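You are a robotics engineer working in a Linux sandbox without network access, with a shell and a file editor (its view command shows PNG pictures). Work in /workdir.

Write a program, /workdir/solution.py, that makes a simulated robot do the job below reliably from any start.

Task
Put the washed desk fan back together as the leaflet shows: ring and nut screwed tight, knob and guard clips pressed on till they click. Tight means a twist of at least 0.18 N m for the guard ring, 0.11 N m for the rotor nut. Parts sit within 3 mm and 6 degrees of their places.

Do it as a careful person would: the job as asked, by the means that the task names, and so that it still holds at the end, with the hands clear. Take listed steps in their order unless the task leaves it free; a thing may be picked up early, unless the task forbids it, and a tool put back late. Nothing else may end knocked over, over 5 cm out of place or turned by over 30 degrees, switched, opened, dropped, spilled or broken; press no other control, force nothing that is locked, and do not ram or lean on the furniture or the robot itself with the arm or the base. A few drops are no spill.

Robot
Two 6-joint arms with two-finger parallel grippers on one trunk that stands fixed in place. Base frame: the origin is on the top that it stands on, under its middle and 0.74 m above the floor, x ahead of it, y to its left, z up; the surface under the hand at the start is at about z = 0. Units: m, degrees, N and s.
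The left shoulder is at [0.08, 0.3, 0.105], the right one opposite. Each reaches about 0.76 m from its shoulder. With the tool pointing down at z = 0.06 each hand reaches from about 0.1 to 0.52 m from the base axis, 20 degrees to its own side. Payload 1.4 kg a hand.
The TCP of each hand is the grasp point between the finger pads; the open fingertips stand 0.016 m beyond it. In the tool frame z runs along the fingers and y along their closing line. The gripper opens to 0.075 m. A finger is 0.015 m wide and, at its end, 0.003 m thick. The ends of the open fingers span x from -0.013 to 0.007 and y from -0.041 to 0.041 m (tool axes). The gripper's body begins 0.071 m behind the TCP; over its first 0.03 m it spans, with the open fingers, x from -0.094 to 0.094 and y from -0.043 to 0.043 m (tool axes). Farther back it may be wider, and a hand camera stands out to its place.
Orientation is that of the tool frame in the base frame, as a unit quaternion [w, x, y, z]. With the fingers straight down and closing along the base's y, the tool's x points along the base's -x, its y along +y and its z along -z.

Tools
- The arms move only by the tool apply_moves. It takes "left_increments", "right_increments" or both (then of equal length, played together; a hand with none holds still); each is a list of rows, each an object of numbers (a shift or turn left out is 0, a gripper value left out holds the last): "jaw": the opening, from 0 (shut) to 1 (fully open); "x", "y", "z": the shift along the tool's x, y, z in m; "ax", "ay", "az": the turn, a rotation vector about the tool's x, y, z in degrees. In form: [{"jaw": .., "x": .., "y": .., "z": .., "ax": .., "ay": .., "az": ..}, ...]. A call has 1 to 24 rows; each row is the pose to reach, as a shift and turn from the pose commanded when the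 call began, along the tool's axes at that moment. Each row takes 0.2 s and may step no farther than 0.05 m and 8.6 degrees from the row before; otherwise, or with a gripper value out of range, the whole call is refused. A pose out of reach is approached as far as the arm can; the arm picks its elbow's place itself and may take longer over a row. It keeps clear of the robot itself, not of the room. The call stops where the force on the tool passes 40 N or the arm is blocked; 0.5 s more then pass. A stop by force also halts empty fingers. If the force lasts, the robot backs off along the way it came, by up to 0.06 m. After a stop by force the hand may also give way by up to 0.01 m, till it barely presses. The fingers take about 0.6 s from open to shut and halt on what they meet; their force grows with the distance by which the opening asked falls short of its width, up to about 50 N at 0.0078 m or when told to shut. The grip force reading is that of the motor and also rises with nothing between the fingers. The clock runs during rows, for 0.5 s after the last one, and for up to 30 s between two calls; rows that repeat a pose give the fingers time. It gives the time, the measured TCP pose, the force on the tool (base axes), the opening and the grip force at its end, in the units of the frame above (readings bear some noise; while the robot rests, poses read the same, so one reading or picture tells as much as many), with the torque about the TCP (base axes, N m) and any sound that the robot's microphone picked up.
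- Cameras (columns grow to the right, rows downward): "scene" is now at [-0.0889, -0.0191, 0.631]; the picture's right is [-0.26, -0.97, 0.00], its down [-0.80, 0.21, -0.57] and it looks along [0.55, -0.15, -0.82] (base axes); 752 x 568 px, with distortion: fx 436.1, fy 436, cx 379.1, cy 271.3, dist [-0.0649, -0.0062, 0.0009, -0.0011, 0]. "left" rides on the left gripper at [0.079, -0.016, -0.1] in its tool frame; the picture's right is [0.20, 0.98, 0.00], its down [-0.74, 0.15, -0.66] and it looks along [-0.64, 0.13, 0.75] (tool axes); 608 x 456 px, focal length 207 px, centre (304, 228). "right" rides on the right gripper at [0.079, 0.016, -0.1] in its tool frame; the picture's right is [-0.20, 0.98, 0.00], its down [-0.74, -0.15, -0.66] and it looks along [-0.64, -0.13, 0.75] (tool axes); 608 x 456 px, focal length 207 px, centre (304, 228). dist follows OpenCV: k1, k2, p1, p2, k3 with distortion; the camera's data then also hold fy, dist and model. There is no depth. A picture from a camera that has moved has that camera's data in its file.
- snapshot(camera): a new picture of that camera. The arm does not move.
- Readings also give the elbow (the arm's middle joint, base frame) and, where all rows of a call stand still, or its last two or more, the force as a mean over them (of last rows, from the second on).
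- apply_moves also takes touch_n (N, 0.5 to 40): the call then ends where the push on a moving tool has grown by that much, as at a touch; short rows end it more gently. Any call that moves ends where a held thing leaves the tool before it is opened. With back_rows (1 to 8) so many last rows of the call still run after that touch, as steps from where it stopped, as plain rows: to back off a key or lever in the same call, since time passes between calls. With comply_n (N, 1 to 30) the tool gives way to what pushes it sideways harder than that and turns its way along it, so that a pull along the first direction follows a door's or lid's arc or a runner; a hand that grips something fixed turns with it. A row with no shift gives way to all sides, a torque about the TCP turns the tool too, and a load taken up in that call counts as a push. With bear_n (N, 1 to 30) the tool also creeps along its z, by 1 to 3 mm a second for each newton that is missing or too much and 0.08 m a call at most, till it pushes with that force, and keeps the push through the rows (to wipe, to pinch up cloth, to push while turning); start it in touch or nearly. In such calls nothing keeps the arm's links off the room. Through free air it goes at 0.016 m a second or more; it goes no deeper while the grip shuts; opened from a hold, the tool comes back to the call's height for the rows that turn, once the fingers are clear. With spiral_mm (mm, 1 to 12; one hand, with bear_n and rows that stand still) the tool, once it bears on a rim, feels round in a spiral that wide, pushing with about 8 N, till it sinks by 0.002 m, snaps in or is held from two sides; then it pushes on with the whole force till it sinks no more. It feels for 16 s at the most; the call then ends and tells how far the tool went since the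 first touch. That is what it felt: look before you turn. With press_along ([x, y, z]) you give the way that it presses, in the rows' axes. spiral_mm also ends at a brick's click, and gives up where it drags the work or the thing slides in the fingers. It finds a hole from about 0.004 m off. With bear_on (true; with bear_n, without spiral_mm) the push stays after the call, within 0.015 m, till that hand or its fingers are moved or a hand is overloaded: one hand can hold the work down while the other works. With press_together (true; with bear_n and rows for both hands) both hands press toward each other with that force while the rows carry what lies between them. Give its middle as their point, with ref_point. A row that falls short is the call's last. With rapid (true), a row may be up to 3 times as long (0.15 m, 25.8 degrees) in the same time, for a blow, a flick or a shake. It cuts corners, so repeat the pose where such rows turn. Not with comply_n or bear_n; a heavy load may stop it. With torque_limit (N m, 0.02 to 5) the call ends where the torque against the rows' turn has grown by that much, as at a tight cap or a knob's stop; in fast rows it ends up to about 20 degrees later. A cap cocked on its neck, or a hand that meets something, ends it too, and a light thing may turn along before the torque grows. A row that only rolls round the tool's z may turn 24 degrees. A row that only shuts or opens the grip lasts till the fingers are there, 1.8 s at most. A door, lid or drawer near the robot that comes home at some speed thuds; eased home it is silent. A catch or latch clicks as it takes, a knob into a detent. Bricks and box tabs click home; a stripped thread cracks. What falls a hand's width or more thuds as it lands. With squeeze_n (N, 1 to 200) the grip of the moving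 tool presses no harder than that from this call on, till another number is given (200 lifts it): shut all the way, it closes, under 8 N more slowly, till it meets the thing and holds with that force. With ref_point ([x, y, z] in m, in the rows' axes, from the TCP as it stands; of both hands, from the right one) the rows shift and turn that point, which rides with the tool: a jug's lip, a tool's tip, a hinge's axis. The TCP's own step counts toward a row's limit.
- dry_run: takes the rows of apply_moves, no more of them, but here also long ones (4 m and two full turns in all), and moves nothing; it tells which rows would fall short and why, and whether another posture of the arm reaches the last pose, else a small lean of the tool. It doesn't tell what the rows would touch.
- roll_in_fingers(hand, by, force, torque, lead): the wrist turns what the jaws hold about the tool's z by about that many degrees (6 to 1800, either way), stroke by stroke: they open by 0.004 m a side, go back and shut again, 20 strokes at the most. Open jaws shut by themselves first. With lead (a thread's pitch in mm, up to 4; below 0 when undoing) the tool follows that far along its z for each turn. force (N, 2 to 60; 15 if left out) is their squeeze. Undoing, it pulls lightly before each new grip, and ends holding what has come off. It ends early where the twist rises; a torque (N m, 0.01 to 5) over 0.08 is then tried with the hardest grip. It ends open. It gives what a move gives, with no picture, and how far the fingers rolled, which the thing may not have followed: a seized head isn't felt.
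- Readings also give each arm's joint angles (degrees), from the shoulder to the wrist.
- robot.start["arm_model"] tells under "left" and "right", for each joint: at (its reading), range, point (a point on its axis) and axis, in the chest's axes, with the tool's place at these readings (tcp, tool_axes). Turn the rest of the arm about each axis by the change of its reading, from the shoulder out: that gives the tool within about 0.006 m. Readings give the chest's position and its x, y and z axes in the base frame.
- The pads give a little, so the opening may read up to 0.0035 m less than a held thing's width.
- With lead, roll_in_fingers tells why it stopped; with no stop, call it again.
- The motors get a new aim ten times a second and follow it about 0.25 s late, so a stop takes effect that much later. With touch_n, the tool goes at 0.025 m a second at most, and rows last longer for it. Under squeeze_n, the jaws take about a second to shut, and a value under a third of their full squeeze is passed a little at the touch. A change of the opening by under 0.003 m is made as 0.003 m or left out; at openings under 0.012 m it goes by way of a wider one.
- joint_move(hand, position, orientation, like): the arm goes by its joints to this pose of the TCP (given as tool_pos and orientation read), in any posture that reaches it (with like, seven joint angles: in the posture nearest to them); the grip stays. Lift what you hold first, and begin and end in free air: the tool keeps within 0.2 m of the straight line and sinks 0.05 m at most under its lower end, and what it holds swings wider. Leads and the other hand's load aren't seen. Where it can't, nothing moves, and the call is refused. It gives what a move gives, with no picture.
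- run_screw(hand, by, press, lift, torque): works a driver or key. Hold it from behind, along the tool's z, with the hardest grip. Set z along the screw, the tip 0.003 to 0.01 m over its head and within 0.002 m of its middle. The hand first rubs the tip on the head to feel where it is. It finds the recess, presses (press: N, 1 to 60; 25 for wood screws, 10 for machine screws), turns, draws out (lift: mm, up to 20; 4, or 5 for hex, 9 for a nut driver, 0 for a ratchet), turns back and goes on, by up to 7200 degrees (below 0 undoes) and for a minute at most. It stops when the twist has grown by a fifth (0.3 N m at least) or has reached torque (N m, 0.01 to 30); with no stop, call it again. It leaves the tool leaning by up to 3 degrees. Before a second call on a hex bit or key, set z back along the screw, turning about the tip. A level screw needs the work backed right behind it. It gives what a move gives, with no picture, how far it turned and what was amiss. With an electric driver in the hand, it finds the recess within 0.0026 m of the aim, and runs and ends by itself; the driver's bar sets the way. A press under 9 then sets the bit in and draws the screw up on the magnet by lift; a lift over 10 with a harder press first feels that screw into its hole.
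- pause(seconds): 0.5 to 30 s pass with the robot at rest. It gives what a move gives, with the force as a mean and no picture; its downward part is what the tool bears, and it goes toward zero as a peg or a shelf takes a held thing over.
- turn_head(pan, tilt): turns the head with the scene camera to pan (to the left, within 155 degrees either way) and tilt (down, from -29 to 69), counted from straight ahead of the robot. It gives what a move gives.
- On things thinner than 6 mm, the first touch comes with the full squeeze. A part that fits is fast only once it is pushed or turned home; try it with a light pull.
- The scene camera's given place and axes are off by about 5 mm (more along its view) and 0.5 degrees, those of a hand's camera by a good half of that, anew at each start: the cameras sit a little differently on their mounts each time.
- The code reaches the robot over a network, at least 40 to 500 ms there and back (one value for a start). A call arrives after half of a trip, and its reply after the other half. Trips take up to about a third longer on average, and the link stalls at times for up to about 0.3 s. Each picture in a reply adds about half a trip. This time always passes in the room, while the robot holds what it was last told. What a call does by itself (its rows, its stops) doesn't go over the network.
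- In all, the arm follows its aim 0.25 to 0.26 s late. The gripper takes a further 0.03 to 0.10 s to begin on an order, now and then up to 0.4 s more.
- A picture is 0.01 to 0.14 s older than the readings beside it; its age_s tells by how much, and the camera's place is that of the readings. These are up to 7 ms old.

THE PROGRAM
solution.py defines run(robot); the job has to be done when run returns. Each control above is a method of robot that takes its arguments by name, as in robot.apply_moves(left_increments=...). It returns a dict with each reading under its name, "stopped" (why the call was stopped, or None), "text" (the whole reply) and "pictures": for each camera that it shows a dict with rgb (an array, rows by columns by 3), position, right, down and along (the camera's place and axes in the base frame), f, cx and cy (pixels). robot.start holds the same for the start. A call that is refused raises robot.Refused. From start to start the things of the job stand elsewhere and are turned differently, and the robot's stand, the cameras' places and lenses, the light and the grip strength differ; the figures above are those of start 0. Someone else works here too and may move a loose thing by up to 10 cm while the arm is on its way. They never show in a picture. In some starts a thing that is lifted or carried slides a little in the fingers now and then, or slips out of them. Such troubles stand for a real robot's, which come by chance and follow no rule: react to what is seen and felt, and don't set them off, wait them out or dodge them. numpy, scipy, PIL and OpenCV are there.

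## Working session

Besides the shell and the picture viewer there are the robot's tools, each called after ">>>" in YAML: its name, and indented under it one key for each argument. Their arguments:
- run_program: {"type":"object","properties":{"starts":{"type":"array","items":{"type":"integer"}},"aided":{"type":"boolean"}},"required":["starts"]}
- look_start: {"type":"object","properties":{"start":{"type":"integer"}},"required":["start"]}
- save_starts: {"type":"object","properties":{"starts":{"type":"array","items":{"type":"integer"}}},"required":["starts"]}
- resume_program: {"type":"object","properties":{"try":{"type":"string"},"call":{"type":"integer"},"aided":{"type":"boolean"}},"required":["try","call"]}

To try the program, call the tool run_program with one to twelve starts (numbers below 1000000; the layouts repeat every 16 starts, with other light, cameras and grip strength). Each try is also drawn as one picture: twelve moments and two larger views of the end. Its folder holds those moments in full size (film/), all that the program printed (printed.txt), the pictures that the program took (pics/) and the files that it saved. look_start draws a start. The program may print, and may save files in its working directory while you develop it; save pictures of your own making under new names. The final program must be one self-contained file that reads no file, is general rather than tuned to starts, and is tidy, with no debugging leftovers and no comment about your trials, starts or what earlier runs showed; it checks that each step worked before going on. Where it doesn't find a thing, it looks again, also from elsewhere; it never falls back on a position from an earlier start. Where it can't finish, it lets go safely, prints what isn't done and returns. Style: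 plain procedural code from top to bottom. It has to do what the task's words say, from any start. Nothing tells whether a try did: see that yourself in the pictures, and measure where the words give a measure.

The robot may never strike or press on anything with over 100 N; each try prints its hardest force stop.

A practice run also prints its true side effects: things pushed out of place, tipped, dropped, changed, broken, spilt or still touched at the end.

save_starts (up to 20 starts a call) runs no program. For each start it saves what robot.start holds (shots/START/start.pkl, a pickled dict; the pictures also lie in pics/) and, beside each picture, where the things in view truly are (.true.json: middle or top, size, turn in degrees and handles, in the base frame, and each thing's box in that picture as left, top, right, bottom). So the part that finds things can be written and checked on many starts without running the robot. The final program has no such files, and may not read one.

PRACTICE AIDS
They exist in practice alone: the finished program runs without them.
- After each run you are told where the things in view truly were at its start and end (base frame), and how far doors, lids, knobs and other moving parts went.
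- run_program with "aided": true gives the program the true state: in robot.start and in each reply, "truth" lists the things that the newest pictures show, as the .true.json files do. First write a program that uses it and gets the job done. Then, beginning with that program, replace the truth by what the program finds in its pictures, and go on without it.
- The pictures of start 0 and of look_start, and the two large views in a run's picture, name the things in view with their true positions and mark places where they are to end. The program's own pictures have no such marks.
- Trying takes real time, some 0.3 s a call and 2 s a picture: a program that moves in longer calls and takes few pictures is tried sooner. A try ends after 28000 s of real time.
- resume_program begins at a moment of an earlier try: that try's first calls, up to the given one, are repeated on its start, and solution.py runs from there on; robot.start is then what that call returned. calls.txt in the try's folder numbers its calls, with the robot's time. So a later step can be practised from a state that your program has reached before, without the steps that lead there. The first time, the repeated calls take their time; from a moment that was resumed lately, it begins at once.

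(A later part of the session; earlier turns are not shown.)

```bash
cd /workdir && wc -l src/*.py && ls dev && cat dev/stub.py && cat dev/devlib.py
```

```text
   239 src/a_geometry.py
   180 src/b_motion.py
   188 src/c_cameras.py
   151 src/d_shapes.py
   219 src/e_fitting.py
   180 src/f_planning.py
   233 src/g_survey.py
   420 src/h_handling.py
   350 src/i_assembly.py
   105 src/j_main.py
  2265 total
__pycache__
ba.py
base.py
brief.py
devlib.py
dims.py
ed.py
errfit.py
errfit_g.py
geo.py
hooks.py
kin.py
lag.py
lg.sh
lint.py
mont.py
old
see.py
sfm.py
stub.py
sv.py
t1.py
t2.py
t3.py
t_bias.py
t_cal.py
t_col.py
t_colr.py
t_exam.py
t_fan.py
t_geo.py
t_lay.py
t_load.py
t_lug.py
t_meas.py
t_plan.py
t_rim.py
t_rims.py
t_route.py
t_self.py
t_shape.py
t_sv.py
t_tip.py
t_tw.py
import sys; sys.path.insert(0, '/workdir/dev')
import devlib
def run(robot): devlib.dev(robot)
# development glue: loads src/*.py into one namespace and logs what it does
import glob, pickle, time, os, sys, traceback
_SRC = os.environ.get('FAN_SRC', '/workdir/src')
for _f in sorted(glob.glob(_SRC + '/*.py')):
    exec(compile(open(_f).read(), _f, 'exec'), globals())
np.set_printoptions(precision=2, suppress=True, linewidth=200)
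CALLS = [0]; DRAWN = []; SHOTS = {}; TRUTH = {}; OUT = [None]; REPLIES = []
NAMES = {'desk fan body': 'body', 'rear guard': 'rear guard', 'fan rotor': 'rotor', 'front guard': 'front guard', 'speed knob': 'knob', 'guard ring': 'ring', 'rotor nut': 'nut', 'guard clip': 'clip'}
def ncall(): return CALLS[0]
def log(*a):
    if OUT[0]: print('[%d %.0f]' % (ncall(), NOW['reply']['clock'] if 'reply' in NOW else 0), *a, file=OUT[0], flush=True)
def ps(t): return '(%.1f %.1f %.1f | %.1f %.1f %.1f)' % (*t[:3, 3] * 1000, math.asin(np.clip(-t[1, 2], -1, 1)) / DEG, math.asin(np.clip(t[0, 2], -1, 1)) / DEG, yaw_of(t) / DEG) + (' INV' if t[2, 2] < -0.5 else '')
def true_pose(t):
    y = t['yaw'] * DEG; p = np.array(t['centre']); p[2] = t['foot_top_z'][0]
    if t['name'] == 'desk fan body': y -= math.pi / 2; p[:2] -= 0.034 * np.array([math.cos(y), math.sin(y)])
    return upright(p, y)
def truly(kind, near):
    T = [t for t in TRUTH.get('now', []) if NAMES.get(t['name']) == kind]
    if not T: return ''
    t = min(T, key=lambda t: norm(np.array(t['centre']) - near[:3, 3])); p = true_pose(t)
    return 'T(%.0f %.0f %.0f | tilt %s yaw %.0f)' % (*p[:3, 3] * 1e3, t.get('tilt'), yaw_of(p) / DEG)
class Logged:
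    def __init__(s, robot): s._r = robot; s.start = robot.start; s.Refused = robot.Refused
    def __getattr__(s, n):
        def f(**kw):
            try: r = getattr(s._r, n)(**kw)
            except s.Refused as e:
                CALLS[0] += 1; log('REFUSED', n, e); raise
            CALLS[0] += 1
            if 'truth' in r and r.get('pictures'): TRUTH['now'] = r['truth']
            REPLIES.append((CALLS[0], n, {k: v for k, v in r.items() if k not in ('pictures', 'truth', 'text')}))
            odd = [l for l in r['text'].split('\n') if any(k in l.lower() for k in ('heard', 'stopped', 'reach', 'leant', 'left the', 'blocked', 'slid', 'slip'))]
            if odd or r['stopped']: log('  >>', n, r['stopped'], '|'.join(odd)[:300])
            return r
        return f
def hook(name, before=None, after=None, fail=None):
    f = globals()[name]
    def g(*a, **k):
        if before: before(*a, **k)
        try: r = f(*a, **k)
        except RuntimeError:
            if fail: fail(*a, **k)
            raise
        if after: after(r, *a, **k)
        return r
    globals()[name] = g
def slim(v): return {k: x for k, x in v.items() if isinstance(k, str) and k not in ('smooth', 'marks', 'looks', 'matches', 'maps', 'rgb')}
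def slim_thing(t): return {k: t[k] for k in ('kind', 'shape', 'pose', 'fits', 'lugs') if k in t}
def checkpoint(name):
    pickle.dump((ARM, STAND, WORLD, FITTED, FLOOR, {k: v for k, v in NOW.items() if k not in ('robot', 'reply')}, ncall()), open('ck_%d.pkl' % ncall(), 'wb'))
    log('CK', name, 'cpu %.0f' % time.process_time())
def load_state(path):
    a, s, w, fi, fl, n, c = pickle.load(open(path, 'rb'))
    [x.setdefault('barred', []) for x in a.values()]
    ARM.update(a); STAND.update(s); WORLD[:] = w; FITTED[:] = fi; FLOOR.update(fl); NOW.update(n); CALLS[0] = c
    for t in WORLD + FITTED: t['shape'] = SHAPES[t['kind']]
    if part('body') is not None: part('body')['shape'] = fan_shape()
def restore(robot, run, c):
    load_state(glob.glob(f'/workdir/runs/{run}*/ck_{c}.pkl')[0])
    NOW['robot'] = robot; NOW['reply'] = robot.start; NOW.setdefault('stray', None)
def save():
    pickle.dump((ARM, STAND, SHOTS, DRAWN, REPLIES), open('shots.pkl', 'wb'))
def dn(): return 'd%d' % (len(DRAWN) - 1)
def instrument():
    exec(open('/workdir/dev/hooks.py').read(), globals())
def dev(robot, body=None):
    OUT[0] = open('log.txt', 'w'); instrument()
    try: (body or _run)(Logged(robot))
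    except BaseException:
        log(traceback.format_exc()); print(traceback.format_exc()[-700:])
    finally: save()
_run = run
def rest_of(robot, run, c, first):
    restore(robot, run, c)
    for t in WORLD: t.setdefault('lugs', 1.)
    steps = list(STEPS)[first:]
    while steps and attempt(*steps[0]): steps.pop(0)
    attempt(empty_hands); print('left', len(steps))
```

```bash
cd /workdir && cat src/h_handling.py
```

```text
# -------------------------------------------------------------- close looks

def height_of(item):
    return item['shape']['posts'][:, 3].max()


def middle_of(item):
    return apply(item['pose'], UP * height_of(item) / 2)


def close_views(hand, point, distance):
    """Up to three views of a point from near by, from different sides."""
    views, side = [], bearing(hand, point)
    for turns in ((-0.8, -1.2, -0.5), (0.8, 1.2, 0.5), (0.,)):
        choices = [posture(hand, point, side + turn, 0.3, (0.2 * distance + aside, 0, distance + farther))
                   for farther in (0, 0.04) for turn in turns for aside in (-0.012, 0.03)]
        if travel(hand, next((q for q in choices if roomy(hand, q)), None)):
            views.append(look(hand))
    return views


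def resting_poses(item):
    """How a small part may rest where it is: upright, on its head, or on its side in any direction."""
    half, radius = height_of(item) / 2, item['shape']['posts'][0, 2]
    x, y, _ = middle_of(item)
    turns = [(0, 0, half), (math.pi, 0, half)] + [(math.pi / 2, k * math.pi / 4, radius) for k in range(8)]
    return [upright((x, y, floor_height((x, y)) + z), yaw) @ pose(rotation=rot([0, lean, 0])) @ pose(-half * UP)
            for lean, yaw, z in turns]


def hole_below(views, item):
    """Above zero where the ends that are seen agree with a dark hole in the part's underside, below where not."""
    evidence, radius = 0., item['shape']['posts'][0, 2] / MM
    for view in views:
        grey = view['rgb'].astype(np.float32).mean(2)
        for z, sign in ((0, -1), (height_of(item) / MM, 1)):
            sight = apply(inv(item['pose']), view['pose'][:3, 3])
            facing = sign * sight[2] / norm(sight)
            face = np.vstack([dots(share * radius, z, 12) for share in (0.1, 0.25, 0.4, 0.55, 0.7)])
            dark, light = np.percentile(sample(grey, project(view, apply(item['pose'], face))[None]), [10, 80])
            if facing > 0.3:
                evidence += sign * facing * (dark / light - 0.72)
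    return evidence


def examine(hand, item):
    """Looks at a part from near by, to learn its exact pose and which way up it is."""
    large = item['shape']['folds'] > 0
    views = close_views(hand, apply(item['pose'], UP * 0.7 * height_of(item)), 0.12 if large else 0.085)
    need(len(views) > 1, f"cannot look at the {item['kind']}")
    guesses = []
    for place in [item['pose']] if large else resting_poses(item):
        lean = 0.3 if item['kind'] == 'body' else 2.
        guess = dict(item, pose=place, doubt=np.array([5 * MM, 5 * MM, 2.5 * MM, lean * DEG, lean * DEG, (4 if large else 15) * DEG]))
        guess['frame'] = pose(middle_of(guess))
        fit(views, [search(views, guess, others_of(item))], others_of(item))
        evidence = 0. if large or item['kind'] == 'ring' else np.clip(hole_below(views, guess), -0.2, 0.2)
        afloat = max(0., abs(middle_of(guess)[2] - apply(place, UP * height_of(item) / 2)[2]) / MM - 3)
        guesses.append((guess['fits'] + evidence - 0.04 * afloat + 0.05 * (lean_of(place) < 0.5), -len(guesses), guess))
    best = max(guesses)[2]
    item.update(pose=best['pose'], fits=best['fits'])
    if item['fits'] < (0.3 if large else 0.45):
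        NOW['mistaken'].append((item['kind'], item['pose'][:3, 3]))
        need(False, f"the {item['kind']} is not where it was seen")
    map_rims(views, item)


def shifted_onto(view, item, others):
    """The view, shifted so that the thing lies on its edges."""
    seen = search([view], dict(item, doubt=np.array([4 * MM] * 3 + [0.1 * DEG] * 3)), others)
    return dict(view, pose=item['pose'] @ inv(seen['pose']) @ view['pose'])


def fit_fan(views, sways):
    """Refines the fan's pose by these views, or notes that it is not there. Returns the views, refined too.

    The guards look much the same when turned by a wire's spacing; their lugs tell."""
    fan, guesses, guarded = part('body'), [], not missing('rear guard')
    firm = [view for view, sway in zip(views, sways) if sway != LOOSE]
    for k, (across, turn) in enumerate(((2, 0), (3, 0), (6, 0), (6, -10), (6, 10), (6, -20), (6, 20), (6, -30), (18, 0))):
        doubt = np.array([across * MM] * 2 + [2 * MM, 0.3 * DEG, 0.3 * DEG, min(3, across / 2) * DEG])
        guess = dict(fan, pose=fan['pose'] @ upright((0, 0, 0), turn * DEG), doubt=doubt)
        if k:
            search(firm, guess, others_of(fan))
        fit(firm, [guess], others_of(fan), spans=(3, 2.2, 1.5), sways=[RIGID] * len(firm))
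        moved = [shifted_onto(view, guess, others_of(fan)) if sway == LOOSE else view for view, sway in zip(views, sways)]
        refined = fit(moved, [guess], others_of(fan), spans=(6, 4.5, 3, 2.2, 1.5, 1, 0.7)[3 * guarded:], sways=sways)
        guesses.append((guess['fits'] + guarded * guess['lugs'] - 0.016 * min(k, 3) ** 2, -k, guess, refined))
        if k and max(guesses)[0] > (1. if guarded else 0.45):
            break
    _, _, best, refined = max(guesses)
    fan.update(best if best['fits'] > 0.3 else dict(fits=0.))
    return refined


def find_fan(views, sways=(RIGID, LOOSE, LOOSE)):
    views = fit_fan(views, sways)
    need(part('body')['fits'], 'the fan is not where it was')
    return views


def watch(hand, sights):
    """Brings this hand's camera to see these points, across the other camera's line of sight."""
    other, camera, point = other_hand(hand), ARM[hand]['camera'], sights.mean(0)
    solids = [(t['pose'], s) for t in others_of(ARM[other]['load']) for s in t['shape']['solids'] if s['radius'] > 0.02]
    solids += [(tool_now(other), s) for s in gripper_solids(finger_gap(other))]
    own = [(np.eye(4), s) for s in gripper_solids(finger_gap(hand))]
    (posts, worker), balls = surroundings(hand), hand_balls(hand, finger_gap(hand))
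    room = posts, np.vstack([worker] + [worker - [0, 0, drop, 0] for drop in (0.03, 0.06)])
    first = math.atan2(*(point - apply(tool_now(other), ARM[other]['camera'][:3, 3]))[1::-1])
    draws = np.random.default_rng(0).uniform([-1.3, 0.1, 0.17, -0.8, 0.], [1.3, 0.9, 0.42, 0.8, 1.3], (2500, 5))
    draws[:, 0] += bearing(hand, point)
    costs = 4 * draws[:, 2] - np.abs(np.sin(draws[:, 0] - first)) + 0.7 * np.abs(draws[:, 1] - 0.35) + 0.15 * np.abs(draws[:, 3])
    found = []
    for cost, (azimuth, elevation, distance, aside, tilt) in zip(np.sort(costs), draws[np.argsort(costs)]):
        eye = point - distance * rot(UP * azimuth) @ [math.cos(elevation), 0, -math.sin(elevation)]
        axes = hand_axes(azimuth + aside, tilt)
        tool = pose(eye - axes @ camera[:3, 3], axes)
        local = apply(inv(tool @ camera), point)
        if (np.any(np.abs(local[:2]) > local[2] * np.array([1., 0.75]))
                or not unhidden(camera[:3, 3], apply(inv(tool), point + 0.02 * BALL[::3]), own, np.zeros(9)).all()
                or clearance(np.c_[apply(tool, balls[:, :3]), balls[:, 3]], *room) < 0.025):
            continue
        q = motor_angles(hand, tool)
        if margin(hand, q) > 3 * DEG and clearance(arm_balls(hand, q, balls), *room) > 0.025:
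            found.append((cost - 2 * unhidden(eye, sights, solids, np.zeros(len(sights))).mean(), len(found), q))
        if len(found) == 60:
            break
    return any(travel(hand, q) for _, _, q in sorted(found)[:5])


# ------------------------------------------------------------------- grips

PINCH = np.array([0, 0, 0.010])    # the middle of the fingertips' pads, in the tool frame
GRIPS = {    # how far from the axis the part is taken, how low the fingertips go, its width there, the opening for it
    'body': (0, 110, 26, 50), 'knob': (0, 3.5, 26, 38), 'rear guard': (87.7, 35, 6.5, 24), 'ring': (0, 2.5, 43.4, 56),
    'rotor': (0, 21.5, 36, 52), 'nut': (0, 3.5, 28, 41), 'front guard': (0, 35.5, 44, 62), 'clip': (0, 4, 14.2, 26)}
HEADINGS = np.arange(0, 360, 10)


def opening_for(item):
    return GRIPS[item['kind']][3] * MM


def pinch_at(point, lowest, heading, tilt):
    """The tool's pose with the pads over this point and the fingertips' lower corners this high above it."""
    axes = hand_axes(heading, tilt)
    return pose(point + UP * (lowest + 6 * MM * (math.cos(tilt) + abs(math.sin(tilt)))) - axes @ PINCH, axes)


def grip_on(kind, heading, tilt):
    """The tool's pose in the part's frame. An off-centre grip closes along the radius."""
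    radius, lowest = np.array(GRIPS[kind][:2]) * MM
    return pinch_at(radius * hand_axes(heading, tilt)[:, 1], lowest, heading, tilt)


def room_at(hand, item, place):
    """The surroundings for handling the part at this place, without what it stands on and what goes into it."""
    posts, others = surroundings(hand, [item])
    within = np.linalg.norm(posts[:, :2] - place[:2, 3], axis=1) + posts[:, 2] < GRIPS[item['kind']][2] * MM / 2 + MM
    return posts[~within & (posts[:, 3] > place[2, 3] + 4.5 * MM)], others


def ease(hand, item, tool, lift, room, force=0.):
    """How easily the hand works at this pose and above it, pushing down with the force: 1 at best; below zero, not at all."""
    aside = abs(wrap(heading_of(tool) - bearing(hand, tool[:3, 3])))
    low = motor_angles(hand, tool) if aside < 105 * DEG else None
    high = motor_angles(hand, raised(tool, lift), low) if margin(hand, low) > 2 * DEG else None
    if margin(hand, high) < 2 * DEG or force and margin(hand, low - force * jacobian(hand, low)[2] / STIFF) < 1.5 * DEG:
        return -1.
    free = min(clearance(arm_balls(hand, q, hand_balls(hand, opening_for(item))), *room, floor=-1.) for q in (low, high))
    return min(free / 0.012, margin(hand, low) / (10 * DEG), margin(hand, high) / (6 * DEG), 1.) * (1 - 0.07 * aside)


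def off_rims(hand, item, tool):
    """Shifts a grip a little if that keeps the closing fingers off a tray's rim. Returns how well, 1 at best, and the pose."""
    balls = np.vstack([hand_balls(hand, opening) for opening in np.linspace(GRIPS[item['kind']][2] * MM, opening_for(item), 3)])
    balls = np.c_[apply(tool, balls[:, :3]), balls[:, 3]]
    balls = balls[balls[:, 2] - balls[:, 3] < RIM + 4 * MM]
    ahead, options = np.cross(tool[:3, 1], UP), []
    for along, up in [(along, up) for up in (0, 2.5, 4.5) for along in (0, 2.5, -2.5)]:
        shift = (along * ahead + up * UP) * MM
        room = (post_room(balls + [*shift, 0], FLOOR['rims']) - balls[:, 3]).min(initial=1.)
        options.append((min(1., (room + 1.5 * MM) / (4.5 * MM)) * (1 - 0.06 * abs(along) - 0.17 * up), -len(options), shift))
        if options[0][0] >= 1:
            break
    merit, _, shift = max(options)
    return merit, pose(shift) @ tool


def pick_ease(hand, item, tool, room):
    """How easily the part is picked up with the tool about here, and the grip for that."""
    merit = ease(hand, item, tool, 0.04, room)
    free, tool = off_rims(hand, item, tool) if merit > 0 else (merit, tool)
    return min(merit, free), inv(item['pose']) @ tool


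def choose(hand, item, goals, lift, force=0.):
    """The easiest way to take the part to one of the goals: its merit, the grip, and the goal, turned as need be."""
    kind, period = item['kind'], 360 // (item['shape']['folds'] or len(HEADINGS))
    headings = HEADINGS[np.abs(wrap(HEADINGS, 90)) <= 20] if GRIPS[kind][0] else HEADINGS
    rooms = [room_at(hand, item, place) for place in [item['pose'], *goals]]
    best = -1., None, None
    for tilt in sorted(range(-24, 45, 4), key=lambda t: abs(t - 15)):
        if best[0] > 0.95 - 0.004 * abs(tilt - 15):
            break
        tools = [grip_on(kind, a * DEG, tilt * DEG) for a in headings]
        picks, grips = zip(*[pick_ease(hand, item, item['pose'] @ tool, rooms[0]) for tool in tools])
        picks = np.array(picks)
        for goal, room in zip(goals, rooms[1:]) if picks.max() > 0 else ():
            puts = np.array([ease(hand, item, goal @ tool, lift, room, force) for tool in tools])
            merits = np.where((headings[:, None] - headings) % period == 0,
                              0.8 * np.minimum(picks[:, None], puts) + 0.1 * (picks[:, None] + puts), -1.)
            i, k = np.unravel_index(merits.argmax(), merits.shape)
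            merit = merits[i, k] * (1.1 - 0.4 * reach(hand, goal[:3, 3]) - 0.004 * abs(tilt - 15))
            if min(picks[i], puts[k]) > 0 and merit > best[0]:
                best = merit, grips[i], goal @ upright((0, 0, 0), (headings[k] - headings[i]) * DEG)
    return best


# ---------------------------------------------------------------- handling

def holds(hand, item):
    width = GRIPS[item['kind']][2]
    return 0.8 * width - 2 < finger_gap(hand) / MM < width + 0.8


def carried(hand):
    """The part in this hand, with its pose brought up to date."""
    item = ARM[hand]['load']
    need(holds(hand, item), f"the {item['kind']} has left the fingers")
    item['pose'] = tool_now(hand) @ item['grip']
    return item


def rise(hand, height):
    for share in (1., 0.7, 0.4):
        if line(hand, raised(tool_now(hand), share * height)) is not None:
            return glide(hand, raised(tool_now(hand), share * height), learn=False)


def take(hand, item, grip):
    """Looks once more from just above the part, then shuts the fingers on it."""
    kind = item['kind']
    set_jaw(hand, opening_for(item))
    need(travel(hand, motor_angles(hand, raised(item['pose'] @ grip, 0.035))), f'no way to the {kind}')
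    seen = item['fits']
    item['doubt'] = np.array([2 * MM, 2 * MM, 0.5 * MM, 0.3 * DEG, 0.3 * DEG, 1 * DEG])
    fit([look(hand)], [item], others_of(item))
    need(item['fits'] > 0.45 * seen, f'the {kind} has been moved')
    tool = item['pose'] @ grip
    need(glide(hand, raised(tool, 0.003)), f'no way down to the {kind}')
    settle(hand, tool, PINCH, 0.8 * MM, 0.8 * MM, tries=5)
    set_jaw(hand, 0.)
    need(holds(hand, item), f'missed the {kind}')
    item.update(home=item['pose'], grip=inv(tool_now(hand)) @ item['pose'])
    if not GRIPS[kind][0]:
        axis = item['grip'][:3, 2]
        item['grip'][:3, :3] = rot(np.cross(axis, axis * [1, 0, 1])) @ item['grip'][:3, :3]
    item['grip'][1, 3] -= apply(item['grip'] @ grip, PINCH)[1] if GRIPS[kind][0] else apply(item['grip'], UP * height_of(item) / 2)[1]
    ARM[hand]['load'] = item


def held(hand, far, across, turn):
    """A copy of the held part, with its doubt along and across its camera's line of sight, and about the closing line.
    What is held by its hub may also have spun."""
    item, tool = ARM[hand]['load'], tool_now(hand)
    by_rim = GRIPS[item['kind']][0] > 0
    sight = (PINCH if by_rim else apply(inv(tool), middle_of(item))) - ARM[hand]['camera'][:3, 3]
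    wobble = (2.5 if by_rim else 0.5) * DEG
    return dict(item, frame=tool @ pose(PINCH, rot([0, math.atan2(sight[0], sight[2]), 0])),
                doubt=np.array([across, 0.4 * MM, far, wobble, turn, wobble]), spin=1.6 * turn * (item['kind'] == 'rotor'))


def note_grip(hand, seen):
    item = ARM[hand]['load']
    item.update(fits=seen['fits'], last=seen['last'])
    need(item['fits'] > 0.25, f"cannot make out the {item['kind']} in the fingers")
    item.update(pose=seen['pose'], grip=inv(tool_now(hand)) @ seen['pose'])


def see_load(hand, view):
    """Finds how the part sits in the fingers, searching more widely where it has slid. The hand's own camera can
    hardly tell how far off the part is, so that stays as it was."""
    item, guesses = carried(hand), []
    for k, wide in enumerate((1., 1., 2., 2., 2., 3., 3.)):
        guess = held(hand, 0.3 * MM, 2 * MM * wide, 2.5 * DEG * wide)
        if k:
            search([view], guess, others_of(item), k)
        fit([view], [guess], others_of(item), spans=(4, 3, 2.2, 1.5, 1, 0.7), sways=[RIGID])
        guesses.append((guess['fits'] - 0.05 * min(k, 2), -k, guess))
        if guess['fits'] > 0.65 - 0.05 * min(k, 2):
            break
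    note_grip(hand, max(guesses)[2])


def pick_up(hand, item, grip):
    take(hand, item, grip)
    need(rise(hand, 0.04), f"cannot lift the {item['kind']}")
    see_load(hand, look(hand))


def let_go(hand):
    item = carried(hand)
    drive(hand, [ARM[hand]['q']] * 2)
    set_jaw(hand, opening_for(item))
    ARM[hand]['load'] = None
    rise(hand, 0.06)


def underside(item, place):
    return min(apply(place, s['points'])[:, 2].min() for s in item['shape']['solids'])


def grounded(item, grip, tool):
    """The tool's pose straight above or below this one at which the part, or else the fingertips, meet the table."""
    lowest = min(underside(item, tool @ grip), apply(tool, [(-0.007, 0, 0.016), (0.007, 0, 0.016)])[:, 2].min())
    return raised(tool, floor_height((tool @ grip)[:3, 3]) - lowest)


def put_down(hand, tools):
    """Sets the load on the table, with the tool straight above or below the first of these poses that it can reach."""
    item = ARM[hand]['load']
    for tool in tools:
        tool = grounded(carried(hand), item['grip'], tool)
        if travel(hand, motor_angles(hand, raised(tool, 0.03))) and glide(hand, raised(tool, 0.006)):
            settle(hand, raised(tool, 0.004), PINCH, 2 * MM, 1 * MM, 2 * DEG, tries=3)
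            dip(hand, PINCH, 0.004)
            return let_go(hand)
    need(False, f"no way to put the {item['kind']} down")


def free_places(item):
    """Points on wood or tray where there is room for the part and the fingers, the roomiest first."""
    points, radius = GRID[::7, ::7].reshape(-1, 3), np.linalg.norm(item['shape']['edges'][:, 0, :2], axis=1).max()
    posts = np.vstack([posts_of(others_of(item)), FLOOR['heaps']])
    room = (np.linalg.norm(points[:, None, :2] - posts[:, :2], axis=2) - posts[:, 2]).min(1) - radius
    flat = np.maximum(depth_in('wood', points), depth_in('tray', points)) - radius
    inner = (points[:, 0] > 0.15) & (points[:, 0] < FLOOR['back'] - 0.06) & (np.abs(points[:, 1]) < min(FLOOR['side'].values()) - 0.14)
    merit = np.minimum(room - 0.03, 2 * flat - 0.04) * inner
    return [p + UP * floor_height(p) for p in points[np.argsort(-merit)[:(merit > 0).sum()]]]


def spare_spots(hand, item, grip, tilt):
    """Poses of the tool, at this tilt, in which a part so held can be set down and taken up again."""
    room, found = surroundings(hand, [item]), []
    for place in [p for p in free_places(item) if 0.2 < reach(hand, p) < 0.38][:40]:
        for aside in (0.7, -0.7, 0):
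            axes = hand_axes(bearing(hand, place) + aside, tilt)
            tool = grounded(item, grip, pose(place - axes @ grip[:3, 3], axes))
            if len(found) < 6 and ease(hand, item, tool, 0.03, room) > 0.25:
                found.append(tool)
    return found


def turn_over(hand, item):
    """Tips a small part that lies on its side or head toward upright. Where it lies awkwardly, it is first laid elsewhere."""
    axis, middle = item['pose'][:3, 2], middle_of(item)
    floor = np.append(middle[:2], underside(item, item['pose']))
    along = math.atan2(axis[1], axis[0])
    tips = [(-31, 44), (-28, 44), (-26, 42), (-20, 42), (-26, 36)][2 * (axis[2] > -0.7):]
    if axis[2] > -0.7:
        headings = [along + side + off for off in (0, 0.25, -0.25) for side in (0, math.pi)]
        moves = [(h, *tip[::-1 if k % 2 else 1]) for k, h in enumerate(headings) for tip in tips]
    else:
        headings = bearing(hand, floor) + np.array([0.7, -0.7, 0, 1.4, -1.4])
        moves = [(h, *tip[::way]) for tip in tips for h in headings for way in (-1, 1)]
    room = surroundings(hand, [item])
    for heading, first, second in moves + [(h, tilt, tilt) for h in headings for tilt in (10, 25, -5, -20, 38)]:
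        tool = pinch_at(floor, max(2 * MM, middle[2] - floor[2] - 8 * MM), heading, first * DEG)
        merit, grip = pick_ease(hand, item, tool, room)
        spots = spare_spots(hand, item, inv(grip), second * DEG) if merit > 0.15 else []
        if spots:
            pick_up(hand, item, grip)
            put_down(hand, spots)
            return
    need(False, f"cannot turn the {item['kind']} over")


def hand_across(hand, item, plan, least):
    """Moves a part to where the plan for it has more than this merit for one of the hands, if there is such a place."""
    places = sorted(free_places(item), key=lambda p: max(reach(h, p) for h in HANDS))
    places = places[:40:5] + [p for p in places if 0.22 < reach(hand, p) < 0.3][:12:4]
    for place in places:
        moved = dict(item, pose=upright(place))
        merit, grip, moved['pose'] = choose(hand, item, [moved['pose']], 0.03)
        if merit > 0.15:
            home, item['pose'] = item['pose'], moved['pose']
            better = any(plan(h)[0] > least for h in HANDS)
            item['pose'] = home
            if better:
                pick_up(hand, item, grip)
                put_down(hand, [moved['pose'] @ inv(item['grip'])])
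                return True
    return False


def fetch(kind, goals, lift, force):
    """Picks up a part of this kind so that it can go to one of the goals. Returns the hand and that goal."""
    loose = [t for t in WORLD if t['kind'] == kind]
    need(loose, f'no {kind} is found')
    item = min(loose, key=lambda t: min(reach(h, t['pose'][:3, 3]) for h in HANDS) - 0.5 * t['merit'])
    plan = lambda hand: (*choose(hand, item, goals, lift, force), hand)
    for _ in range(7):
        near = min(HANDS, key=lambda h: reach(h, item['pose'][:3, 3]))
        need(park(other_hand(near)), 'the other arm is in the way')
        examine(near, item)
        if lean_of(item['pose']) > 0.5:
            turn_over(near, item)
            continue
        merit, grip, goal, hand = best = plan(near)
        if merit < 0.3 and park(near):
            merit, grip, goal, hand = max(best, plan(other_hand(near)), key=lambda p: p[0])
        if merit >= 0.3 or not hand_across(near, item, plan, max(0.05, merit + 0.2)):
            need(merit > 0.03, f'cannot get a good grip on the {kind}')
            pick_up(hand, item, grip)
            return hand, goal
    need(False, f'cannot get the {kind} to stand where it can be taken')
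```

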